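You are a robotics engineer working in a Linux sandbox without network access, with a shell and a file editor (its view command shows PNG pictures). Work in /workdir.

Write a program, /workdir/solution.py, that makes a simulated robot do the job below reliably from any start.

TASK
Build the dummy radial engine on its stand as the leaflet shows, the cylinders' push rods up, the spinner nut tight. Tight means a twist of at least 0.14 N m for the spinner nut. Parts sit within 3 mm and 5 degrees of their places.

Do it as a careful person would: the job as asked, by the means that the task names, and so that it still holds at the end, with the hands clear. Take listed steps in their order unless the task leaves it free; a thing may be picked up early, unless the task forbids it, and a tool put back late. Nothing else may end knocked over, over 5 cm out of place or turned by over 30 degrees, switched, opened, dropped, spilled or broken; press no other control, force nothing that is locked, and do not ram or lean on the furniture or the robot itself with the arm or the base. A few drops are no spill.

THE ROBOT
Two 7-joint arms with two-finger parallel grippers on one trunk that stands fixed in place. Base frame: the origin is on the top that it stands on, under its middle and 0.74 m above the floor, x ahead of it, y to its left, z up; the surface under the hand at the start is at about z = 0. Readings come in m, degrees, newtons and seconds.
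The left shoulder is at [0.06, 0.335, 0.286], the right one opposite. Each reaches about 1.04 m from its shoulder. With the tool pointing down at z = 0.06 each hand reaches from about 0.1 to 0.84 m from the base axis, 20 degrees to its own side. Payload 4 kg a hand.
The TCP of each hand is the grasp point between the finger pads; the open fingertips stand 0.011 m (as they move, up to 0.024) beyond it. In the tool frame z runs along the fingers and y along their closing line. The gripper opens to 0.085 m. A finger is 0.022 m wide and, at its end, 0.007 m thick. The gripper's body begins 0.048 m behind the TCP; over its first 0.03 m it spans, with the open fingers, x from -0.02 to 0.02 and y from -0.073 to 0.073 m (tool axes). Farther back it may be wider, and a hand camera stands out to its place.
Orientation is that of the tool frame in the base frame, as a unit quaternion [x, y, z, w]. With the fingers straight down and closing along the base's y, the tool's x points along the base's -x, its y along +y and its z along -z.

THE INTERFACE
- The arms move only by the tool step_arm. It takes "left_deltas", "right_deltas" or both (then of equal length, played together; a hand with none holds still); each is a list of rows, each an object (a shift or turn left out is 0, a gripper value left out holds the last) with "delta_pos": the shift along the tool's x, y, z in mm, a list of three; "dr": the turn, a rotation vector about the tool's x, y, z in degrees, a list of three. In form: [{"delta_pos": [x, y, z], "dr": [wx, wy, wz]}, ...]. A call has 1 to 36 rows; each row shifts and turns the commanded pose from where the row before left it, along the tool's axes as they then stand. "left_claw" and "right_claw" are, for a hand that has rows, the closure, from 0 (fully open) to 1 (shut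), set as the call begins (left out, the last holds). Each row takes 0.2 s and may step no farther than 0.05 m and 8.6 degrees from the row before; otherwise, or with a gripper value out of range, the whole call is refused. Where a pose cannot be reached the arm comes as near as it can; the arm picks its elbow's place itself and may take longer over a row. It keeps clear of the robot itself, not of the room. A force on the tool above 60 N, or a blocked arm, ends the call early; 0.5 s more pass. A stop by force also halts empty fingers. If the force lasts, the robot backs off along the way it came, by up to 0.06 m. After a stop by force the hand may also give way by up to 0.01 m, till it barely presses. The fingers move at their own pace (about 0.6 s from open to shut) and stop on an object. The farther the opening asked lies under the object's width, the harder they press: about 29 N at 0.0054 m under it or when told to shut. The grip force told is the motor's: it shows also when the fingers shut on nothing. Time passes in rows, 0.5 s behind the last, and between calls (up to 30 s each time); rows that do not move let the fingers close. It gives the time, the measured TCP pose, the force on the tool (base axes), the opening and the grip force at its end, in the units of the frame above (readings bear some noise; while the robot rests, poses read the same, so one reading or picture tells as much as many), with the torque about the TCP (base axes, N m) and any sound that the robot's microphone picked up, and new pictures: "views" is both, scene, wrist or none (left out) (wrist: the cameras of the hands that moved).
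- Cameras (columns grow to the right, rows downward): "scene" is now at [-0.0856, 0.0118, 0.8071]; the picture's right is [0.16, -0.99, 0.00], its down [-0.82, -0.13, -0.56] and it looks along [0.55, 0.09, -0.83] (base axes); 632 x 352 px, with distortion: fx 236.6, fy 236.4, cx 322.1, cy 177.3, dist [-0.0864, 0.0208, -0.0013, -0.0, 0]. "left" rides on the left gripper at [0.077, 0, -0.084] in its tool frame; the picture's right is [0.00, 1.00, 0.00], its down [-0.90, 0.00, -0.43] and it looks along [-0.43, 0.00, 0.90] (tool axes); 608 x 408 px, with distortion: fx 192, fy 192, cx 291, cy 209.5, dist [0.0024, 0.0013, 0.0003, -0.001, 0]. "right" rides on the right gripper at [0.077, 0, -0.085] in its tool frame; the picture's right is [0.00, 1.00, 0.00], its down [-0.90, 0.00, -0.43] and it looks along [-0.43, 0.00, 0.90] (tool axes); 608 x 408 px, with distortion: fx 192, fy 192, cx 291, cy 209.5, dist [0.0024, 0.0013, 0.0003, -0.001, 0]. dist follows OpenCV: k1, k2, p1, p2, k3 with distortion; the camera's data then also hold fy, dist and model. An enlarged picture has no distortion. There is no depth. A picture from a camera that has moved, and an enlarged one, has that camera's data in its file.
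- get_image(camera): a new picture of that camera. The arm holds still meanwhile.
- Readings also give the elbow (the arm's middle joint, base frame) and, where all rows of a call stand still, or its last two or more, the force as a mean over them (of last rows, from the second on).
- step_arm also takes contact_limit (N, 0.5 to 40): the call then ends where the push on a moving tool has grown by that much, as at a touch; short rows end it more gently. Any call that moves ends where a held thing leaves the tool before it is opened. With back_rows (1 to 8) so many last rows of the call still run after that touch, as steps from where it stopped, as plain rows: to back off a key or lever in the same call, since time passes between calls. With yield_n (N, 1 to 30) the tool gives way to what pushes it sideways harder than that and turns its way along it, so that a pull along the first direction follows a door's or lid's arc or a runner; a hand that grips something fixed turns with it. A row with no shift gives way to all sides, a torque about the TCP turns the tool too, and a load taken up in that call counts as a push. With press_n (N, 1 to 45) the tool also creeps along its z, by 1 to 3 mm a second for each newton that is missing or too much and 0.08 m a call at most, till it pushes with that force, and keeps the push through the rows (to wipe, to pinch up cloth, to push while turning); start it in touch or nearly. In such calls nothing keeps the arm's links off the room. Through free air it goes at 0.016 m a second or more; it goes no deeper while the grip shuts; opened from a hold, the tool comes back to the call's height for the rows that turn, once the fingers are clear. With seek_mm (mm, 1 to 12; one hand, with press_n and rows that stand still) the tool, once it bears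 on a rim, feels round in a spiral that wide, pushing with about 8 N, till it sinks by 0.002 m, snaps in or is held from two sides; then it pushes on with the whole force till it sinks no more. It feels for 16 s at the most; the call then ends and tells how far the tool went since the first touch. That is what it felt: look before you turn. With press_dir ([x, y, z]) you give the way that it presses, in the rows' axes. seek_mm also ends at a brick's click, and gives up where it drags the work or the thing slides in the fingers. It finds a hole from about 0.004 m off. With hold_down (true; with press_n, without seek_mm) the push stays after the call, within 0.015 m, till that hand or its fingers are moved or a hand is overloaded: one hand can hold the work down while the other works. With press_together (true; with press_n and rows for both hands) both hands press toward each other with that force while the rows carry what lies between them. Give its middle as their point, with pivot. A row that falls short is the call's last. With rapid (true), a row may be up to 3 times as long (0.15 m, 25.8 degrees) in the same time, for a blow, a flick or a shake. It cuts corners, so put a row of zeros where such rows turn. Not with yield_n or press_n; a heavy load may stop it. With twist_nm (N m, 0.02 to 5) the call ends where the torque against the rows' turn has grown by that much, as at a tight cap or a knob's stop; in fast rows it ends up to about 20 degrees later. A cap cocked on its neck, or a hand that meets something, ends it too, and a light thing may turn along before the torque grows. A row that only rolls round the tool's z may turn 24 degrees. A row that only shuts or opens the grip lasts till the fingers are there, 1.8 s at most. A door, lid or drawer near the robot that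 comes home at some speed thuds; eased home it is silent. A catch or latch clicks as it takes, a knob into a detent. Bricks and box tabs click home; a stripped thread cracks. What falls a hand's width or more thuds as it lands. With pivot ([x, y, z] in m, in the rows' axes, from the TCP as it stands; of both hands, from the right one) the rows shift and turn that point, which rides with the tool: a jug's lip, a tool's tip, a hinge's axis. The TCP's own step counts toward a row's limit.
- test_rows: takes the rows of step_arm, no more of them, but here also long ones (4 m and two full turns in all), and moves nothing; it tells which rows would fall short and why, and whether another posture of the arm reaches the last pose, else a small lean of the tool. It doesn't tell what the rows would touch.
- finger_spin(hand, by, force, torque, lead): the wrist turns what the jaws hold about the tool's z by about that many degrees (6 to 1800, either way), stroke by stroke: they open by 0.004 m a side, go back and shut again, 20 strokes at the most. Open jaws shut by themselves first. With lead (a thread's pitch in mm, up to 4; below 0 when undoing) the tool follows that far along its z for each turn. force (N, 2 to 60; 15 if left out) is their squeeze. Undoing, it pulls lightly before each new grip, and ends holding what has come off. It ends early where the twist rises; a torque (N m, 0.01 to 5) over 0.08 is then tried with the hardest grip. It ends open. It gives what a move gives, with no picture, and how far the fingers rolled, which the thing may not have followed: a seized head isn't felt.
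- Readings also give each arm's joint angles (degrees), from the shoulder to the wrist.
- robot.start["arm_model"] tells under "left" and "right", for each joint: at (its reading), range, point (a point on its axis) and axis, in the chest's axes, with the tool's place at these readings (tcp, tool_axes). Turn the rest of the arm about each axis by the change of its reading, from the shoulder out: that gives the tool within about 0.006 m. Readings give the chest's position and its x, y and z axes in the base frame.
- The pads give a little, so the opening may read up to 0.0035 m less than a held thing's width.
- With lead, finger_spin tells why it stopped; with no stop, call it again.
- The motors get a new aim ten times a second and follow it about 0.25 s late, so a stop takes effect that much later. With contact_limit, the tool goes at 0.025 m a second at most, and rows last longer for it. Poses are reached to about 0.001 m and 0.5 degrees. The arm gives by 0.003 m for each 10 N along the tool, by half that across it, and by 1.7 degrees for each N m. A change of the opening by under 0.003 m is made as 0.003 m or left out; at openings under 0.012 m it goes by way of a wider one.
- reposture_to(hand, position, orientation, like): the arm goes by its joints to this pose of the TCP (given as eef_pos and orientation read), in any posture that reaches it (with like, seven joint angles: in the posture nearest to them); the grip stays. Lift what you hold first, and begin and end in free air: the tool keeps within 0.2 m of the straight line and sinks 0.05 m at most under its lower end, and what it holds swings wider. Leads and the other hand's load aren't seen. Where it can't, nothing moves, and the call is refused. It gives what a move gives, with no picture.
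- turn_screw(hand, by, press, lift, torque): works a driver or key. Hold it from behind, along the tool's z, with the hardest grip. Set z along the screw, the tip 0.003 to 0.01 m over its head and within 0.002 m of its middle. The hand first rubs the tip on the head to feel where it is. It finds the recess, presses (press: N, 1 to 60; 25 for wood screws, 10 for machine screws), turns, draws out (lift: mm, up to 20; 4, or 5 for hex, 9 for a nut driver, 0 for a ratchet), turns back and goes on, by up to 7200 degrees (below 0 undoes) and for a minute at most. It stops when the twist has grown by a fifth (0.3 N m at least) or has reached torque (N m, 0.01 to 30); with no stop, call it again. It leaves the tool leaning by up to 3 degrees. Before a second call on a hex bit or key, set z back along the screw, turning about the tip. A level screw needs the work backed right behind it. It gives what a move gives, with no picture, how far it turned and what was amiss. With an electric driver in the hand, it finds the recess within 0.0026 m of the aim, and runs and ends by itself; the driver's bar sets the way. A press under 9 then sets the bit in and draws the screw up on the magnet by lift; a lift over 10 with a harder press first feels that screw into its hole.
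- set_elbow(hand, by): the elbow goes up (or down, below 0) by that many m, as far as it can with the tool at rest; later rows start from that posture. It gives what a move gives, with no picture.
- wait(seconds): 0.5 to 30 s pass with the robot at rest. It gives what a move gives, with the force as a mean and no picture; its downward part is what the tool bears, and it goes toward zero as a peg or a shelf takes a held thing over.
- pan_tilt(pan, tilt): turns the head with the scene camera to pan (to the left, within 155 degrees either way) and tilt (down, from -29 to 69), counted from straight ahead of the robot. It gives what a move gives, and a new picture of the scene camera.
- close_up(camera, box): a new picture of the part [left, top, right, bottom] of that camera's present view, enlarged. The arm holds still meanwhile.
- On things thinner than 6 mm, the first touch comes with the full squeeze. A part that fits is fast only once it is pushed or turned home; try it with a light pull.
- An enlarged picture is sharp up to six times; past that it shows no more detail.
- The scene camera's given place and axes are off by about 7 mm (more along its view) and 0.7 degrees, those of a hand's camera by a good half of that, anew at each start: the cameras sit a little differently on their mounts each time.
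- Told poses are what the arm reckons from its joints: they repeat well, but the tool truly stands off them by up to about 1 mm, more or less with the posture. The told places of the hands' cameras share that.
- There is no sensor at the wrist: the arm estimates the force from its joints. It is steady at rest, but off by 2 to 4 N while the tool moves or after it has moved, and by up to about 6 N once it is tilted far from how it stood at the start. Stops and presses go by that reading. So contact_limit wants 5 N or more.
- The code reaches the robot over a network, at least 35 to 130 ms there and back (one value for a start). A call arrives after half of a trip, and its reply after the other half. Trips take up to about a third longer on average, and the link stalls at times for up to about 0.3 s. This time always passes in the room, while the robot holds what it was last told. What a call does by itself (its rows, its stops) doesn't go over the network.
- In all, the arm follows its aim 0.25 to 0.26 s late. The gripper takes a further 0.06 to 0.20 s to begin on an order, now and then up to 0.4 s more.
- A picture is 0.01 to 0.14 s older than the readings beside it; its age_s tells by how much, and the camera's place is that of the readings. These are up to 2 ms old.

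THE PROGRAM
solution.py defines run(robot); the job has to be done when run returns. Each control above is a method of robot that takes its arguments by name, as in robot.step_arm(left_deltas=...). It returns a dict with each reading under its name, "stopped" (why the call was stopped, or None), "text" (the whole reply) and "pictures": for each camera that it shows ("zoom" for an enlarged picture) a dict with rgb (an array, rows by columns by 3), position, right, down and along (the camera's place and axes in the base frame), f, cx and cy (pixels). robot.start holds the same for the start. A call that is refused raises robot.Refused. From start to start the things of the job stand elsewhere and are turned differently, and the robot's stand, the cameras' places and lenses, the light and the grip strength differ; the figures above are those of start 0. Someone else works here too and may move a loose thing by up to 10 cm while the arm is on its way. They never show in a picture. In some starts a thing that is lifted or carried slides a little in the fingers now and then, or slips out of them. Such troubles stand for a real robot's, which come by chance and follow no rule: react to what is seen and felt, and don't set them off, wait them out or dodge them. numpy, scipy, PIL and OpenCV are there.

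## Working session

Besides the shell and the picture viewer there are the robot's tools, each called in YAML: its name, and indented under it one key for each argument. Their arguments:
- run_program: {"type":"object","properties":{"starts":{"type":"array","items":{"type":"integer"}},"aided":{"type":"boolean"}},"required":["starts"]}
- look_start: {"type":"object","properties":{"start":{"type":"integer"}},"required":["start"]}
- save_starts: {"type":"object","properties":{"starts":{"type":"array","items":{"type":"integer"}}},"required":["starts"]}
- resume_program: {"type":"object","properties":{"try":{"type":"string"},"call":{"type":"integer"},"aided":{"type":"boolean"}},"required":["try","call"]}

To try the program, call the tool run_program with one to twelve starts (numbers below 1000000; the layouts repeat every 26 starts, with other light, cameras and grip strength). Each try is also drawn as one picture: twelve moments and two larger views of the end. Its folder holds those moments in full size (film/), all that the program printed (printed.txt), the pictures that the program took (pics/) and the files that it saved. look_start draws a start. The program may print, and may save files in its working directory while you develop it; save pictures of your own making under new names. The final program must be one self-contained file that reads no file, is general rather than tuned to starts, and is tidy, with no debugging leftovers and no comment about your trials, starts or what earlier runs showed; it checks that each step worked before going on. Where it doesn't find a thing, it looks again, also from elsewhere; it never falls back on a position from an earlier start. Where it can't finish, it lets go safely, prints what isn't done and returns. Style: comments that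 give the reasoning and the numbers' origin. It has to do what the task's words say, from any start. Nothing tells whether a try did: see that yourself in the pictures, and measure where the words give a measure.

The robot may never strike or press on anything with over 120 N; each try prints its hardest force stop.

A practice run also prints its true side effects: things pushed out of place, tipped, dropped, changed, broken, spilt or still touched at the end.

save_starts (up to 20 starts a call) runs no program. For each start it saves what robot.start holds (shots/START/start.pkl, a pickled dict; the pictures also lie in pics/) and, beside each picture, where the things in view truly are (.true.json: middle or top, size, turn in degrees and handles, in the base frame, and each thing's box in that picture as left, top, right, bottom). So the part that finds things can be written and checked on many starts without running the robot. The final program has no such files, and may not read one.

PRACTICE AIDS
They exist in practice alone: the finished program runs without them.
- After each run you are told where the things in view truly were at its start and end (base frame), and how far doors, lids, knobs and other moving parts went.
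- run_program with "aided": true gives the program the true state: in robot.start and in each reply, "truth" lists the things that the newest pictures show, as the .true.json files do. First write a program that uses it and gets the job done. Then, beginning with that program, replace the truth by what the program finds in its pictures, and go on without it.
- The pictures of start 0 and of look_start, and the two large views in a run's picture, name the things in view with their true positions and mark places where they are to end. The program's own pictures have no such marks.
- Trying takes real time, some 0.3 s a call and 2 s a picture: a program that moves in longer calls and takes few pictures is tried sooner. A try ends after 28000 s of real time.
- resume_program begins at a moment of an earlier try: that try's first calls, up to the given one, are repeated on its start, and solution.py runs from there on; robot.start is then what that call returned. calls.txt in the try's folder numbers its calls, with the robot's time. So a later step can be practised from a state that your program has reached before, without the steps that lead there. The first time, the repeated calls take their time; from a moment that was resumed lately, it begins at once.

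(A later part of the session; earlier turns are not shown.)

```bash
cd /workdir && cat src/e_cell.py src/f_survey.py
```

```text
# ---------------------------------------------------------------- the work place

def gap_to_post(points, foot, radius, height):
    """A lower bound of the distance from an upright cylinder."""
    aside, above = norm(points[..., :2] - foot[:2], axis=-1) - radius, points[..., 2] - height
    return np.where((aside > 0) & (above > 0), np.hypot(aside, above), np.maximum(aside, above))


# Spheres over the foot of the mast and along its pole: x, y, z and radius.
MAST_BALLS = np.array([(x, 0, 0.04, 0.065) for x in (-0.1, -0.05, 0, 0.04)]
                      + [(-0.16 * share, 0, 0.1 + 0.65 * share, 0.04) for share in np.linspace(0, 0.7, 10)])


class Room:
    """What the arms must keep clear of.

    table: the frame of the table's top, x along it and y toward the wall; bounds: its least and
    greatest x and y in that frame.
    """

    def __init__(self, stand, leaflet, table, bounds):
        self.stand, self.leaflet, self.table, self.bounds = stand, leaflet, table, np.array(bounds)
        self.posts = [(PLATE_RADIUS + 3 * MM, 0.078), (0.02, 0.16)]     # plate with cylinders; shaft with nut

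    def gap(self, points):
        """Distance from the wall, the leaflet and the robot's own mast, its foot and its head."""
        return np.min([self.bounds[1, 1] - apply(inv(self.table), points)[..., 1],
                       LEAFLET.gap(apply(inv(self.leaflet), points)) - 0.012,
                       off_segment(points, np.array([0, 0, 0.1]), np.array([-0.16, 0, 0.75])) - 0.05,
                       off_segment(points, np.array([-0.1, 0, 0.05]), np.array([0.03, 0, 0.05])) - 0.06,
                       norm(points - [-0.16, 0, 0.87], axis=-1) - 0.14], axis=0)

    def gap_over_parts(self, points):
        """Distance from the engine and from the layer that the loose parts lie in."""
        return np.min([points[..., 2] - 0.04]
                      + [gap_to_post(points, self.stand[:3, 3], *post) for post in self.posts], axis=0)

    def inside_table(self, points):
        """The level distance from the table's nearest edge; negative beyond it."""
        local = apply(inv(self.table), points)[..., :2]
        return np.minimum(local - self.bounds[0], self.bounds[1] - local).min(-1)

    def from_stand(self, points):
        return norm(points[..., :2] - self.stand[:2, 3], axis=-1)


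class Head:
    """The scene camera on its mast."""

    def __init__(self, cell):
        self.cell, self.lens = cell, cell.reading['pictures']['scene']
        self.offset = np.zeros(3)       # from this camera's reckoning of places to that of the arms

    def turn(self, pan, tilt):
        self.lens = self.cell.call('pan_tilt', pan=float(pan), tilt=float(tilt))['pictures']['scene']
        return View(self.lens, self.offset)

    def look(self, point=None, width=None):
        """The camera's whole view, or a close-up this wide around a point."""
        pose = View(self.lens, self.offset).pose
        return View(self.cell.picture('scene', self.lens, pose, point, width), self.offset)

    def align(self, engine, stand):
        """Turn to the stand, and take the offset from where it appears. The mast's top is 0.16 m behind the origin."""
        self.turn(heading(stand[:3, 3] + [0.16, 0, 0]), 62)
        for merit, pose in self.look(stand[:3, 3], 0.4).search(engine, [stand], 0.04, keep=1):
            self.offset = self.offset + (stand - pose)[:3, 3]
            log('head', round(merit, 2), (self.offset / MM).round(1))  # DEV


class Cell:
    """The robot and its newest readings."""

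    def __init__(self, robot):
        self.robot, self.reading = robot, dict(robot.start)
        self.head, self.arms = Head(self), [Arm(self, side) for side in ('left', 'right')]
        self.room = None

    def call(self, tool, **arguments):
        try:
            reply = getattr(self.robot, tool)(**arguments)
        except self.robot.Refused as refusal:
            raise Refusal(f'{tool} was refused: {refusal}') from refusal
        self.reading.update(reply)
        return reply

    def picture(self, camera, lens, pose, point=None, width=None):
        """A camera's whole picture, or a close-up this wide (m) around a point."""
        if point is None:
            return self.call('get_image', camera=camera)['pictures'][camera]
        size, local = np.array(lens['rgb'].shape[1::-1]), apply(inv(pose), point)
        half = size / 2 * np.clip(width / local[2] * lens['f'] / size[0], 1 / 6, 1)     # sharp up to six times
        pixel = cv2.projectPoints(local[None], np.zeros(3), np.zeros(3), matrix_of(lens), lens['dist'])[0].ravel()
        middle = np.clip(pixel, half, size - half)
        box = np.r_[middle - half, middle + half].round().astype(int).tolist()
        return self.call('close_up', camera=camera, box=box)['pictures']['zoom']

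    def robot_in(self, view):
        """The mask of what the robot itself may hide in a view."""
        mask = view.balls(MAST_BALLS[:, :3], MAST_BALLS[:, 3])
        for arm in self.arms:
            centres, radii = arm.balls(arm.posture[None])
            count = len(LINK_BALLS) if norm(view.eye - arm.pose[:3, 3]) < 0.15 else None    # not the camera's own hand
            column = arm.chain.points[1] * [[1, 1, share] for share in np.linspace(0, 1, 8)]
            mask |= view.balls(np.vstack([column, centres[0, :count]]), np.r_[[0.06] * 8, radii[:count]])
        for shape, pose in view.screens:
            mask |= view.silhouette(shape, pose)
        return mask > 0

# ---------------------------------------------------------------- finding the stand, the table and the leaflet

def level_grid(height, cell=0.01, reach=1.3):
    """Points of a level plane all round the robot, as rows by columns by 3."""
    steps = np.arange(-reach, reach, cell)
    return np.stack([*np.meshgrid(steps, steps), np.full((len(steps),) * 2, height)], -1)


def find_plate(views):
    """The middle of a red disc of the plate's size that has the table's green around it."""
    grid = level_grid(PLATE_HEIGHT, 5 * MM)
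    radius = norm(level_grid(0, 5 * MM, 0.1301), axis=2)
    plate = (radius > 0.045) & (radius < PLATE_RADIUS)
    around = (radius > PLATE_RADIUS) & (radius < 0.13)

    def share(colour, kernel):
        seen = np.max([view.sample(view.colours[colour], grid) for view in views], axis=0)
        return cv2.filter2D(seen.astype(np.float32), -1, (kernel / kernel.sum()).astype(np.float32))

    merit = share('red', plate) * (0.5 + share('table', around)) - share('red', around)
    if merit.max() < 0.5:
        raise Setback('the stand is not in sight')
    return grid[np.unravel_index(merit.argmax(), merit.shape)]


def find_top(views):
    """Points of the green top, and the heading in which it is longest."""
    grid = level_grid(0)
    green = np.max([view.sample(view.colours['table'], grid) for view in views], axis=0).astype(np.uint8)
    green = cv2.morphologyEx(green, cv2.MORPH_OPEN, np.ones((5, 5), np.uint8))
    _, labels, stats, _ = cv2.connectedComponentsWithStats(green)
    points = grid[(stats[labels, cv2.CC_STAT_AREA] > 300) & (green > 0)]        # patches of 3 dm2 and more
    if len(points) < 3000:
        raise Setback('the table is not in sight')
    return points, min(np.arange(0, 180, 0.5), key=lambda turn: np.ptp(points @ about('z', turn)[:3, 1]))


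def find_leaflet(view, hidden, plate, along):
    """The leaflet stands along the table, a hand's length or two from the stand, and faces it."""
    mask = np.where(hidden, 0.5, ~view.colours['table'])
    found = []
    for facing in along, along + 180:
        for distance in 0.13, 0.25:
            pose = frame(plate * [1, 1, 0]) @ about('z', facing) @ shift(y=-distance)
            found += view.search(LEAFLET, [pose @ about('z', turn) for turn in range(-24, 25, 6)], 0.15, mask, 2)
    found = [better for _, pose in found
             for better in view.search(LEAFLET, [pose @ about('z', turn) for turn in range(-9, 10, 3)], 0.04, mask)]
    return max(found, key=lambda item: item[0], default=(0, None))


def room_in(cell, views):
    plate, (top, along) = find_plate(views), find_top(views)
    merit, leaflet = max((find_leaflet(view, cell.robot_in(view), plate, along) for view in views),
                         key=lambda item: item[0])
    log('leaflet', round(merit, 2))  # DEV
    if merit < 0.6:
        raise Setback('the leaflet is not in sight')
    table = about('z', along if about('z', along)[:3, 1] @ leaflet[:3, 1] < 0 else along + 180)
    local = apply(inv(table), top)[:, :2]
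    bounds = np.array([local.min(0), local.max(0)])
    # The wall rises from the top's rear edge. The arms stand clear of it, which bounds the head's error.
    bounds[1, 1] = max(bounds[1, 1], *(arm.chain.points[1] @ table[:3, 1] + 0.1 for arm in cell.arms))
    return Room(frame(plate) @ table @ about('z', 90), leaflet, table, bounds)


def survey_room(cell):
    """Look left and right of the arms; if that does not do, farther round and farther out as well."""
    views = [View(cell.head.lens)] + [cell.head.turn(pan, 62) for pan in (-40, 40)]
    with suppress(Setback):
        return room_in(cell, views)
    return room_in(cell, views + [cell.head.turn(pan, 45) for pan in (75, 25, -25, -75)])


# ---------------------------------------------------------------- finding the parts

class Thing:
    """A part, where it was last seen, how well the picture bore that out, and whether that is enough to go by."""

    def __init__(self, kind, pose, merit=0.0, sure=True):
        self.kind, self.pose, self.merit, self.sure = kind, pose, merit, sure

    @property
    def middle(self):
        return apply(self.pose, self.kind.shape.middle)

    @property
    def upright(self):
        return self.pose[2, 2] > 0.95


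def blobs(view, mask, least_area=120 * MM ** 2):
    """The patches of a mask that are big enough for a part: (mask, place on the table, size)."""
    closed = cv2.morphologyEx(mask.astype(np.uint8), cv2.MORPH_CLOSE, np.ones((3, 3), np.uint8))
    count, labels, stats, centres = cv2.connectedComponentsWithStats(closed)
    places, found = view.on_level(centres, 0.012), []
    thickness = cv2.distanceTransform(closed, cv2.DIST_L2, 3)
    for k in range(1, count):
        scale = view.scale(places[k])
        if stats[k, cv2.CC_STAT_AREA] > max(least_area * scale ** 2, 8) and thickness[labels == k].max() > 2.5 * MM * scale:
            found.append((labels == k, places[k], stats[k, 2:4].max() / scale))
    return found


def match(view, kind, rest, blob, place, reach):
    """The best fit of a part that rests so near a place: (how well it explains the blob, thing).

    A thing's merit adds up its edges' response, its silhouette's contrast and the share of edges
    that agree. True parts reach 1.6 to 2.5, other things about 1.4.
    """
    shape, on_peg = kind.shape, kind is WASHER and rest[2, 3] > 0.01
    mask = view.colours['blue'] if on_peg else ~view.colours['table']
    is_round = kind not in (CYLINDER, PROPELLER) and abs(rest[2, 2]) > 0.95
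    turns = [0] if is_round else range(0, 180, 3) if kind is PROPELLER else range(0, 360, 10)
    poses = [frame(place * [1, 1, 0]) @ about('z', turn) @ rest for turn in turns]
    fits = [(0, None)]
    for _, pose in view.search(shape, poses, reach, mask):
        pose, share = view.refine(shape, pose, (2, 2, 0, 0, 0, 0 if is_round else 5))
        body = view.silhouette(shape, pose) > 0
        explained = (body & blob).sum() / max(1, (mask & blob).sum())
        if explained > 0.2 and view.colours[kind.colour][body].sum() > 0.3 * view.standing_out(shape, pose).sum():
            fits += [(merit + share + min(explained, 0.9) - 0.2 * on_peg, Thing(kind, pose, merit + share))
                     for merit, _ in view.search(shape, [pose], 0, mask)]
    return max(fits, key=lambda fit: fit[0])


def identify(view, blob, kinds, hint=None):
    """The part and the pose that best explain a blob; None if nothing fits. hint: a thing seen there before."""
    fits = [(0, None)]
    if hint and view.silhouette(hint.kind.shape, hint.pose)[blob].any():
        score, thing = match(view, hint.kind, frame(hint.middle * [-1, -1, 0]) @ hint.pose, blob, hint.middle, 0.01)
        # Where two looks agree, a poor view will do: from low down the flat faces mirror the table.
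        if thing and hint.sure and norm(thing.middle - hint.middle) < 6 * MM:
            score, thing.merit = score + 0.35, thing.merit + 0.2
        fits.append((score, thing))
    for usual in True, False:
        for kind in kinds:
            colour = view.colours[kind.colour] & blob
            patches = blobs(view, colour, 80 * MM ** 2)
            if not patches or colour.sum() < 0.25 * blob.sum() * (kind is not WASHER):
                continue
            v, u = np.nonzero(colour)
            place, size = view.on_level([u.mean(), v.mean()], 0.012), max(patch[2] for patch in patches)
            reach = np.clip(abs(size / 2 - kind.shape.radius) + 6 * MM, 8 * MM + kind.shape.radius / 5, 0.05)
            for rest in kind.rests[:kind.usual] if usual else kind.rests[kind.usual:]:
                score, thing = match(view, kind, rest, blob, place, reach)
                # A part lies in an unusual way only after a fall, so that has to fit clearly better.
                fits.append((score - 0.15 * (not usual), thing))
        if max(fit[0] for fit in fits) > 2.9:
            break
    RIVALS[:] = [(f[1].kind.name[:3], float(round(f[0], 2))) for f in sorted(fits, key=lambda item: -item[0])[:3] if f[1]]  # DEV
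    thing = max(fits, key=lambda fit: fit[0])[1]
    return thing if thing and thing.merit > 1.5 else None


def grown(mask, pixels):
    return cv2.dilate(mask.astype(np.uint8), np.ones((2 * int(pixels) + 3,) * 2, np.uint8)) > 0


class Bench:
    """What lies on the table and what sits on the engine."""

    def __init__(self, cell):
        self.cell, self.room = cell, cell.room
        self.things, self.fitted = [], []
        self.peg = []               # the (shape, pose) of the washer's holder, once it has been seen
        self.strangers = []         # the (place, outline) of blobs that no part explains

    @property
    def due(self):
        return STEPS[len(self.fitted)]

    def loose(self, kind):
        return [thing for thing in self.things if thing.kind is kind and thing.sure]

    def complete(self):
        """Whether all parts that are still to be fitted have been found."""
        rest = STEPS[len(self.fitted):]
        return all(len(self.loose(kind)) >= rest.count(kind) for kind in rest)

    def engine(self):
        return [(STAND, self.room.stand)] + [(part.kind.shape, part.pose) for part in self.fitted]

    def engine_shape(self):
        local = inv(self.room.stand)
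        return Shape([apply(local @ pose, solid) for shape, pose in self.engine() for solid in shape.solids],
                     spacing=2.5 * MM)

    def obstacles(self, but=None):
        """Points on all that the hand must not touch."""
        items = [(thing.kind.shape, thing.pose) for thing in self.things if thing is not but]
        items += self.engine() + [(FOOT, self.room.stand)] + self.peg
        return np.vstack([apply(pose, shape.cloud) for shape, pose in items])

    def open_table(self, view):
        """The mask of the table's top as far as nothing but loose parts can hide it."""
        pixels = np.stack(np.meshgrid(*map(np.arange, view.size)), -1)
        green = view.colours['table'] & (self.room.inside_table(view.on_level(pixels, 0)) > -0.03)
        green, top = cv2.morphologyEx(green.astype(np.uint8), cv2.MORPH_OPEN, np.ones((5, 5), np.uint8)), view.blank()
        if green.any():
            cv2.fillConvexPoly(top, cv2.convexHull(cv2.findNonZero(green)), 1)
        hidden = grown(top == 0, 1) | self.cell.robot_in(view)
        for shape, pose in self.engine() + [(FOOT, self.room.stand), (LEAFLET, self.room.leaflet)]:
            hidden |= grown(view.silhouette(shape, pose), (8 if shape is LEAFLET else 3) * MM * view.scale(pose[:3, 3]))
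        return ~hidden

    def unexplained(self, view, open_table):
        """Blobs on the table that no known thing accounts for."""
        known = view.blank() > 0
        for shape, pose in self.peg:
            known |= grown(view.silhouette(shape, pose), 2) & ~view.colours['blue']
        for thing in self.things:
            known |= grown(view.silhouette(thing.kind.shape, thing.pose), 4 * MM * view.scale(thing.middle))
        return [blob for blob in blobs(view, open_table & ~view.colours['table'] & ~known) if blob[2] < 0.3]

    def survey(self, camera, around, radius, again=None):
        """Bring the things near a point up to date: forget those that are gone, identify what is new.

        again: a known thing that is to be made out anew.
        """
        whole = camera.look()
        open_table = self.open_table(whole)
        for thing in [thing for thing in self.things if norm(thing.middle - around) < radius]:
            body = whole.silhouette(thing.kind.shape, thing.pose) > 0
            bare = (body & open_table & whole.colours['table']).sum() > 0.45 * body.sum()
            if thing is again or bare and whole.tool is not None:
                self.things.remove(thing)
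                if thing is not again: log('gone', thing.kind.name, thing.middle.round(3))  # DEV
        queue = sorted((blob[1:] for blob in self.unexplained(whole, open_table) if norm(blob[1] - around) < radius),
                       key=lambda blob: norm(blob[0] - around))
        log_survey(self, whole, open_table, queue)  # DEV
        while queue:
            place, size = queue.pop(0)
            view = camera.look(place, max(0.16, 2 * size, 0.6 * norm(place - whole.eye)))
            self.read(view, place, around, radius, again)
            queue = [blob for blob in queue if not view.frames(*blob)]

    def read(self, view, target, around, radius, hint):
        """Identify the new blobs in a close-up; one of parts that touch falls apart in a second round."""
        open_table, tried = self.open_table(view), []
        view.screens.append((PLATE, self.room.stand))
        while fresh := [blob for blob in self.unexplained(view, open_table) if norm(blob[1] - around) < radius
                        and (view.frames(*blob[1:]) or norm(blob[1] - target) < 0.03)
                        and all(norm(blob[1] - place) > 5 * MM for place in tried)]:
            blob, place, _ = min(fresh, key=lambda blob: norm(blob[1] - target))
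            tried.append(place)
            thing = identify(view, blob, dict.fromkeys(STEPS[len(self.fitted):]), hint)
            log_found(view, blob, thing, hint)  # DEV
            self.strangers = [old for old in self.strangers if norm(old[0] - place) > 0.03]
            if thing is None:
                self.strangers.append((place, view.on_level(np.argwhere(blob)[::10, ::-1], 0.012)))
                continue
            # Only a hand's camera is exact. A part may pass for another with a merit up to 1.9, or 2.2 if half hidden.
            aimed_at = hint is not None and norm(thing.middle - hint.middle) < 0.03
            half_hidden = (grown(blob, 0) & ~open_table).any()
            thing.sure = view.tool is not None and (thing.merit > (2.2 if half_hidden else 1.9) or aimed_at)
            same = [old for old in self.things if norm(old.middle - thing.middle) < 0.024]
            if thing.sure or not any(old.sure for old in same):
                self.things = [old for old in self.things if old not in same] + [thing]
            if thing.sure and thing.kind is WASHER and thing.pose[2, 3] > 0.01:
                self.peg = [(PEG, frame(thing.pose[:3, 3] * [1, 1, 0]))]

    def refine_leaflet(self, view):
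        """A calibrated hand camera places the leaflet better than the head does."""
        mask = np.where(self.cell.robot_in(view), 0.5, ~view.colours['table'])
        poses = [self.room.leaflet @ about('z', turn) for turn in range(-4, 5)]
        for merit, pose in view.search(LEAFLET, poses, 0.04, mask, keep=1):
            log('leaflet', round(merit, 2), fmt(inv(self.room.leaflet) @ pose))  # DEV
            if merit > 0.9:
                self.room.leaflet = pose
```

```bash
cd /workdir && cat src/d_arm.py
```

```text
# ---------------------------------------------------------------- the arms

class Chain:
    """An arm's kinematics from the robot's own model, for many postures (radians) at once."""

    def __init__(self, model, chest):
        self.axes = np.array(model['axis']) / norm(model['axis'], axis=1)[:, None]
        self.points = np.array(model['point']) + chest
        self.tool = frame(np.add(model['tcp'], chest), Rotation.from_matrix(np.transpose(model['tool_axes'])).as_matrix())
        self.low, self.high = np.radians(model['range']).T
        self.low[5] = 6 * DEG           # the wrist stays bent one way: the robot refuses moves that end with it straight
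        # Restate the model for all readings zero: the arm then stands upright, its axes along z and y.
        self.tool, self.points, self.axes = (v[0] for v in self.forward(-np.radians([model['at']])))

    def forward(self, postures):
        """The tool's poses, and a point and the direction of each joint's axis."""
        moved, points, axes = np.tile(np.eye(4), (len(postures), 1, 1)), [], []
        for point, axis, angles in zip(self.points, self.axes, postures.T):
            points.append(moved[:, :3, :3] @ point + moved[:, :3, 3])
            axes.append(moved[:, :3, :3] @ axis)
            moved[:, :3, :3] = moved[:, :3, :3] @ Rotation.from_rotvec(np.outer(angles, axis)).as_matrix()
            moved[:, :3, 3] = points[-1] - moved[:, :3, :3] @ point
        return moved @ self.tool, np.stack(points, 1), np.stack(axes, 1)

    def settle(self, postures, poses, rounds=3):
        """The least change of the joints that puts the tool at the poses, as step_arm makes it."""
        for _ in range(rounds):
            tools, points, axes = self.forward(postures)
            miss = np.hstack([poses[..., :3, 3] - tools[:, :3, 3],
                              Rotation.from_matrix(poses[..., :3, :3] @ tools[:, :3, :3].mT).as_rotvec()])
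            slopes = np.concatenate([np.cross(axes, tools[:, None, :3, 3] - points), axes], 2)
            change = slopes @ np.linalg.solve(slopes.mT @ slopes + 1e-5 * np.eye(6), miss[..., None])
            postures = postures + np.clip(change[..., 0], -0.5, 0.5)
        return postures, np.abs(miss).max(1) < 2 * MM

    def postures(self, pose):
        """Postures for a pose: the elbow all round its circle, shoulder and wrist both ways."""
        shoulder, elbow, wrist = self.points[[1, 3, 5]]
        upper, fore = norm(elbow - shoulder), norm(wrist - elbow)
        span = apply(pose @ inv(self.tool), wrist) - shoulder
        cosine = (span @ span - upper ** 2 - fore ** 2) / (2 * upper * fore)
        if abs(cosine) >= 1:
            return np.empty((0, 7))
        bend = Rotation.from_euler('y', np.arccos(cosine))
        aimed = Rotation.align_vectors([span], [upper * UP + bend.apply(fore * UP)])[0]
        swings = Rotation.from_rotvec(np.outer(np.arange(0, 360, 12) * DEG, span / norm(span))) * aimed
        wrists = (swings * bend).inv() * Rotation.from_matrix((pose @ inv(self.tool))[:3, :3])
        ways = [(euler, euler * [1, -1, 1] + [np.pi, 0, np.pi])
                for euler in (swings.as_euler('ZYZ'), wrists.as_euler('ZYZ'))]
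        angles = np.vstack([np.column_stack([a, np.full(len(a), np.arccos(cosine)), b])
                            for a in ways[0] for b in ways[1]]) * self.axes.sum(1).round()
        return self.settle((angles + np.pi) % (2 * np.pi) - np.pi, pose, rounds=2)[0]


# Spheres around the links: (first joint, last joint, share of the way between them, radius).
LINK_BALLS = np.array([(1, 3, share, 0.075) for share in (0.4, 0.6, 0.8, 1)]
                      + [(3, 5, share, 0.06) for share in (0.25, 0.5, 0.75, 1)])
# Spheres around the wrist, the gripper's body and the camera: x, y, z in the tool frame and radius.
HAND_BALLS = np.array([(0, 0, -0.25, 0.055), (0, 0, -0.19, 0.055), (0, 0, -0.13, 0.05),
                       (0, 0.035, -0.075, 0.04), (0, -0.035, -0.075, 0.04),
                       (0.075, 0.03, -0.1, 0.03), (0.075, -0.03, -0.1, 0.03)])

# The camera leans 25.5 degrees toward the fingers, and its rows run along their closing line.
CAMERA_TURN = about('y', -25.5) @ about('z', 90)


class Arm:
    """One arm with its gripper and camera."""

    def __init__(self, cell, side):
        self.cell, self.side = cell, side
        self.chain = Chain(cell.reading['arm_model'][side], cell.reading['chest position'])
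        self.level = 0.0                # the table's height by this arm's readings; poses here are free of it
        self.aim = self.pose            # as last commanded: the arm scatters around this, not around its reading
        self.lens = cell.reading['pictures'][side]
        self.mount = frame(apply(inv(self.pose), self.lens['position'])) @ CAMERA_TURN     # as told, in the tool frame
        self.offset = np.zeros(3)       # from the pictures' reckoning of places to that of the readings
        self.correction = np.eye(4)     # from the camera's told pose to its true one
        self.load = None                # the kind of the part in the fingers
        self.held = None                # its pose in the tool frame
        self.plan = None                # and the plan by which it was taken
        self.random = np.random.default_rng(0)

    @property
    def pose(self):
        turn = Rotation.from_quat(self.cell.reading[self.side + '_orientation'])
        return frame(self.cell.reading[self.side + '_eef_pos'] - self.level * UP, turn.as_matrix())

    @property
    def posture(self):
        return np.radians(self.cell.reading[self.side + '_joint angles'])

    @property
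    def opening(self):
        return self.cell.reading[self.side + '_gripper_width']

    @property
    def force(self):
        return np.array(self.cell.reading[self.side + '_ft_force'])

    @property
    def squeezes(self):
        return self.cell.reading[self.side + '_gripper_force'] > 3

    # ---- planning

    def balls(self, postures):
        """Centres and radii of spheres around the arm; those of fingers and load come last."""
        tools, joints, _ = self.chain.forward(postures)
        first, last = (joints[:, LINK_BALLS[:, k].astype(int)] for k in (0, 1))
        riders = [*HAND_BALLS, *((0, side * (self.opening / 2 + 0.01), 0, 0.025) for side in (1, -1))]
        if self.load:
            riders += [(*apply(self.held, centre), radius) for centre, radius in self.load.balls]
        riders = np.array(riders)
        centres = [first + LINK_BALLS[:, 2:3] * (last - first),
                   riders[:, :3] @ tools[:, :3, :3].mT + tools[:, None, :3, 3]]
        return np.concatenate(centres, 1), np.r_[LINK_BALLS[:, 3], riders[:, 3]]

    @cached_property
    def parked(self):
        """Upper arm upright and forearm level, pointing as far from the other arm as the wall allows."""
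        postures = np.radians([[inward, 0, 0, 90, 0, 20, 0] for inward in range(-30, 91, 15)])
        centres, radii = self.balls(postures)
        return postures[np.argmax(np.minimum((self.cell.room.gap(centres) - radii).min(1), 0.02))]

    def room_to_spare(self, postures, at_work=False, now=False):
        """Each sphere's and joint's margin, with the other arm parked or as it is now.

        At work the hand may come down among the parts.
        """
        centres, radii = self.balls(postures)
        gaps = self.cell.room.gap(centres)
        links, rigid = len(LINK_BALLS), len(LINK_BALLS) + len(HAND_BALLS)
        among_parts = self.cell.room.gap_over_parts(centres)
        if at_work:
            among_parts[:, links + 2:] = centres[:, links + 2:, 2] - 0.005
            among_parts[:, rigid:] = 1
        gaps = np.minimum(gaps, among_parts)
        for arm in self.cell.arms:
            foot = arm.chain.points[1]
            column = off_segment(centres, foot * [1, 1, 0], foot) - 0.07
            if arm is self:             # the upper arm cannot hit its own column, the hand can hit both
                column[:, :links // 2] = 1
                elbows = centres[:, None, links // 2 - 1]
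                column[:, links:] = np.minimum(column[:, links:], off_segment(centres[:, links:], foot, elbows) - 0.07)
            else:                       # the robot itself refuses to come much closer than 20 mm
                theirs, sizes = arm.balls((arm.posture if now else arm.parked)[None])
                column = np.minimum(column, (norm(centres[:, :, None] - theirs, axis=3) - sizes).min(2) - 0.02)
            gaps = np.minimum(gaps, column)
        limits = np.minimum(postures - self.chain.low, self.chain.high - postures) - 4 * DEG
        return np.hstack([gaps - radii, limits])

    def follow(self, starts, poses, slack=0.0):
        """The postures from which straight moves lead through the poses, and each one's least margin."""
        postures, least = starts, np.full(len(starts), 0.06)
        for pose in [step for a, b in zip(poses, poses[1:]) for step in between(a, b, 0.03, 8)]:
            if len(postures):
                postures, reached = self.chain.settle(postures, pose)
                least = np.minimum(least, self.room_to_spare(postures, at_work=True).min(1))
                least = np.minimum(least, (postures[:, 3] - 12 * DEG) / 4)      # a straight elbow stalls
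                good = reached & (least > -slack)
                starts, postures, least = starts[good], postures[good], least[good]
        return starts, least

    def postures_for(self, poses):
        """Postures in free air at the first pose that suit all the poses, best first."""
        starts = self.chain.postures(poses[0])
        if len(starts):
            starts = starts[self.room_to_spare(starts).min(1) > 0]
        starts, least = self.follow(starts, [poses[0], *poses])
        elbow_height = self.chain.forward(starts)[1][:, 3, 2] if len(starts) else 0
        cost = norm((starts - self.posture) * [1, 1, 1, 1, 0.7, 1, 0.4], axis=1) - 10 * least - 2 * elbow_height
        return starts[np.argsort(cost)]

    def is_near(self, pose):
        return norm((pose - self.aim)[:3, 3]) < 0.025 and heading_change(pose, self.aim) < 17

    def can_glide(self, poses):
        """The arm gets into a planned posture only nearly, hence the slack."""
        log('glide margin', self.follow(self.posture[None], [self.aim, *poses], 1)[1].round(3))  # DEV
        return len(self.follow(self.posture[None], [self.aim, *poses], slack=0.012)[0]) > 0

    def route(self, goals, roundabout=False):
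        """Postures that lead to one of the goals: straight, or by way of two that are raised and varied."""
        start, carrying = self.posture, self.load is not None
        allowed = np.minimum(self.room_to_spare(start[None], now=True) - 2 * MM, 0)

        def free(a, b):
            line = np.linspace(a, b, 2 + int(np.abs(b - a).max() / (2.5 * DEG)))
            if carrying and self.cell.room.inside_table(self.chain.forward(line)[0][:, :3, 3]).min() < 0:
                return False
            return (self.room_to_spare(line, now=True) >= allowed).all()

        for attempt in range(60 * roundabout, 900):
            carrying &= attempt < 300       # a load stays over the table if it can, in case it slips
            spread = attempt % 300 / 300
            goal = goals[min(int(self.random.exponential(15 * spread)), len(goals) - 1)]
            if not roundabout and free(start, goal):
                return [start, goal]
            ends = np.array([start, goal])
            raised = self.chain.forward(ends)[0]
            raised[:, 2, 3] += self.random.uniform(0.03, min(0.1 + 3 * spread, 0.35), 2)
            a, b = self.chain.settle(ends, raised)[0] + self.random.normal(0, 0.6 * spread, (2, 7))
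            for path in ([start, a, goal], [start, b, goal], [start, a, b, goal]):
                if all(free(*leg) for leg in zip(path, path[1:])):
                    return path
        raise Setback(f'the {self.side} arm finds no free way')

    # ---- moving

    def travel(self, poses):
        """Go through the air to the first pose, in a posture that suits all of them."""
        goals = self.postures_for(poses)
        if not len(goals):
            raise Setback(f'the {self.side} arm cannot reach')
        self.travel_to(goals)

    def travel_to(self, goals):
        """The robot may refuse a leg for reasons of its own; then another route is tried from where the arm is."""
        for attempt in range(4):
            path = self.route(goals, roundabout=attempt > 0)
            with suppress(Refusal):
                for start, end in zip(path, path[1:]):
                    self._leg(start, end)
                return
        raise Setback(f'the robot refuses to move its {self.side} arm there')

    def park(self):
        goal = np.r_[self.parked[:6], np.clip(self.posture[6], -2.8, 2.8)]
        if np.abs(goal - self.posture).max() > 10 * DEG:
            self.travel_to([goal])

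    def _leg(self, start, end):
        """reposture_to goes straight in the joints only while the tool stays near the straight line."""
        tools = self.chain.forward(np.linspace(start, end, 15))[0]
        way = tools[:, :3, 3]
        if off_segment(way, way[0], way[-1]).max() < 0.14 and way[:, 2].min() > min(way[[0, -1], 2]) - 0.03:
            try:
                self.command('reposture_to', shift(z=-self.level) @ tools[-1], hand=self.side, position=way[-1].tolist(),
                             orientation=Rotation.from_matrix(tools[-1, :3, :3]).as_quat().tolist(),
                             like=np.degrees(end).tolist())
                return
            except Refusal:
                if np.abs(end - start).max() < 30 * DEG:
                    raise
        self._leg(start, (start + end) / 2)
        self._leg((start + end) / 2, end)

    def glide(self, pose, stride=0.02, **options):
        """Move the tool straight; tells whether it got there (False after a touch with contact_limit)."""
        poses = [self.aim] + between(self.aim, pose, stride, 6)
        for first in range(0, len(poses) - 1, 36):
            piece = poses[first:first + 37]
            steps = [step_of(inv(a) @ b) for a, b in zip(piece, piece[1:])]
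            rows = [{'delta_pos': (s[:3] / MM).tolist(), 'dr': (s[3:] / DEG).tolist()} for s in steps]
            if not self.command('step_arm', piece[-1], **{self.side + '_deltas': rows}, **options):
                return False
        return True

    def command(self, tool, aim, **arguments):
        """Make a move toward an aim (None if the robot feels its own way); False if it ended early."""
        reply = self.cell.call(tool, **arguments)
        short = reply['stopped'] is None and 'out of reach' in reply['text']
        self.aim = self.pose if aim is None or reply['stopped'] or short else aim
        if self.load and (self.opening < 0.012 or 'left the tool' in str(reply['stopped'])):
            lost, self.load = self.load, None
            raise Slip(lost, self.aim[:3, 3])
        if short or (reply['stopped'] and aim is not None and 'contact_limit' not in arguments):
            raise Setback(f'the {self.side} arm was stopped: {reply["stopped"] or "out of reach"}')
        return reply['stopped'] is None

    def rise(self, height):
        self.glide(shift(z=height) @ self.aim)

    def press_down(self, rows, force, **options):
        down = self.aim[:3, :3].T @ -UP
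        self.command('step_arm', None, **{self.side + '_deltas': rows}, press_n=force, press_dir=down.tolist(), **options)

    def set_fingers(self, opening):
        """One still row lasts till the fingers are there."""
        self.cell.call('step_arm', **{self.side + '_deltas': [{'delta_pos': [0, 0, 0]}],
                                      self.side + '_claw': float(np.clip(1 - opening / 0.085, 0, 1))})

    # ---- looking

    def look(self, point=None, width=None):
        """The camera's whole view, or a close-up this wide around a point."""
        picture = self.cell.picture(self.side, self.lens, self.pose @ self.mount @ self.correction, point, width)
        view = View(picture, self.offset, self.correction)
        view.tool = frame(self.offset) @ view.told @ inv(self.mount)     # steadier than the tool's own reading
        view.screens = [(hand_shape(self.opening, camera=False), view.tool)]
        log_bias(self, view)  # DEV
        return view

    def pose_to_see(self, point, distance, turn, lean=0.0):
        """The tool pose that has a point in the middle of the picture; lean 0 is fingers down."""
        pose = about('z', turn) @ FINGERS_DOWN @ about('y', lean)
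        return frame(point - apply(pose @ self.mount, [0, 0, distance])) @ pose

    def calibrate(self, engine, guess):
        """Find the camera's place on its mount from views all round the engine; gives the stand's pose."""
        middle = guess[:3, 3] + 0.02 * UP
        poses = [self.pose_to_see(middle, distance, turn, lean) for turn in range(0, 360, 30)
                 for lean, distance in ((0, 0.25), (-22, 0.33), (30, 0.3))]
        poses = [pose for pose in poses if len(self.postures_for([pose]))]
        marks = lathe((92, 0), (33, 24.5), (0, 96), sides=6)
        chosen, seen, readings = [], [], []
        while poses and len(seen) < 6 and len(chosen) < 12:
            # The more the views differ, the better they tell the camera's offset from the stand's.
            novelty = [min(heading_change(pose, other) for other in chosen) if chosen
                       else -heading_change(pose, self.pose) for pose in poses]
            chosen.append(poses.pop(int(np.argmax(novelty))))
            try:
                self.travel(chosen[-1:])
            except Setback:
                continue
            view = self.look(middle, 0.32)
            # The stand repeats every 51 degrees, and the camera may sit some 20 mm off along its view.
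            tries = [frame(depth * view.pose[:3, 2]) @ guess @ about('z', turn) for depth in np.linspace(-0.02, 0.02, 7)
                     for turn in ([0] if seen else range(-24, 25, 4))]
            fits = [view.refine(engine, pose, (8, 8, 8, 0.7, 0.7, 3), reaches=(8, 6, 4, 3, 3))
                    for _, pose in view.search(engine, tries, 0.035)]
            pose, share = max(fits, key=lambda fit: fit[1], default=(None, 0))
            log_share(share)  # DEV
            if share > 0.7:         # a right fit reaches 0.8 and more, a wrong turn about 0.5
                guess = frame(np.r_[pose[:2, 3], PLATE_HEIGHT]) @ about('z', heading(pose[:3, 0]))
                seen.append((view, view.project(apply(pose, marks))))
                readings.append(self.pose)
        if len(seen) < 3:
            raise Setback(f'the {self.side} camera cannot make out the stand')
        # The told places of camera and tool differ by the mount, which turns with the hand, and by a level offset.
        slopes = np.vstack([np.hstack([tool[:3, :3], -np.eye(3, 2)]) for tool in readings])
        gaps = np.concatenate([(view.told - tool)[:3, 3] for (view, _), tool in zip(seen, readings)])
        mount, offset = np.split(np.r_[np.linalg.lstsq(slopes, gaps)[0], 0], 2)
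        self.mount = frame(mount) @ CAMERA_TURN

        def misfit(step):
            errors = []
            for view, pixels in seen:
                view.pose = frame(offset) @ view.told @ nudge(step[:6])
                errors.append((view.project(apply(guess @ nudge(step[6:]), marks)) - pixels).ravel())
            # A mount is off by some 5 mm (twice that along its view) and 0.5 degrees; the stand is level and on the table.
            return np.r_[np.concatenate(errors) / 2, step / leeway]

        leeway = np.array([5, 5, 10, 0.5, 0.5, 0.5, 30, 30, 1, 0.1, 0.1, 5]) * np.tile(np.repeat([MM, DEG], 3), 2)
        solved = least_squares(misfit, np.zeros(12), x_scale=leeway, loss='soft_l1')
        stand = guess @ nudge(solved.x[6:])
        above = stand[2, 3] - PLATE_HEIGHT
        self.correction, self.offset, self.level = nudge(solved.x[:6]), offset - above * UP, self.level + above
        self.aim = shift(z=-above) @ self.aim
        log('calibrated', self.side, SHARES, (offset / MM).round(2), (mount / MM).round(2), fmt(self.correction), fmt(stand), np.std(solved.fun[:-12] * 2).round(2))  # DEV
        return frame(stand[:3, 3] - above * UP) @ about('z', heading(stand[:3, 0]))
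```

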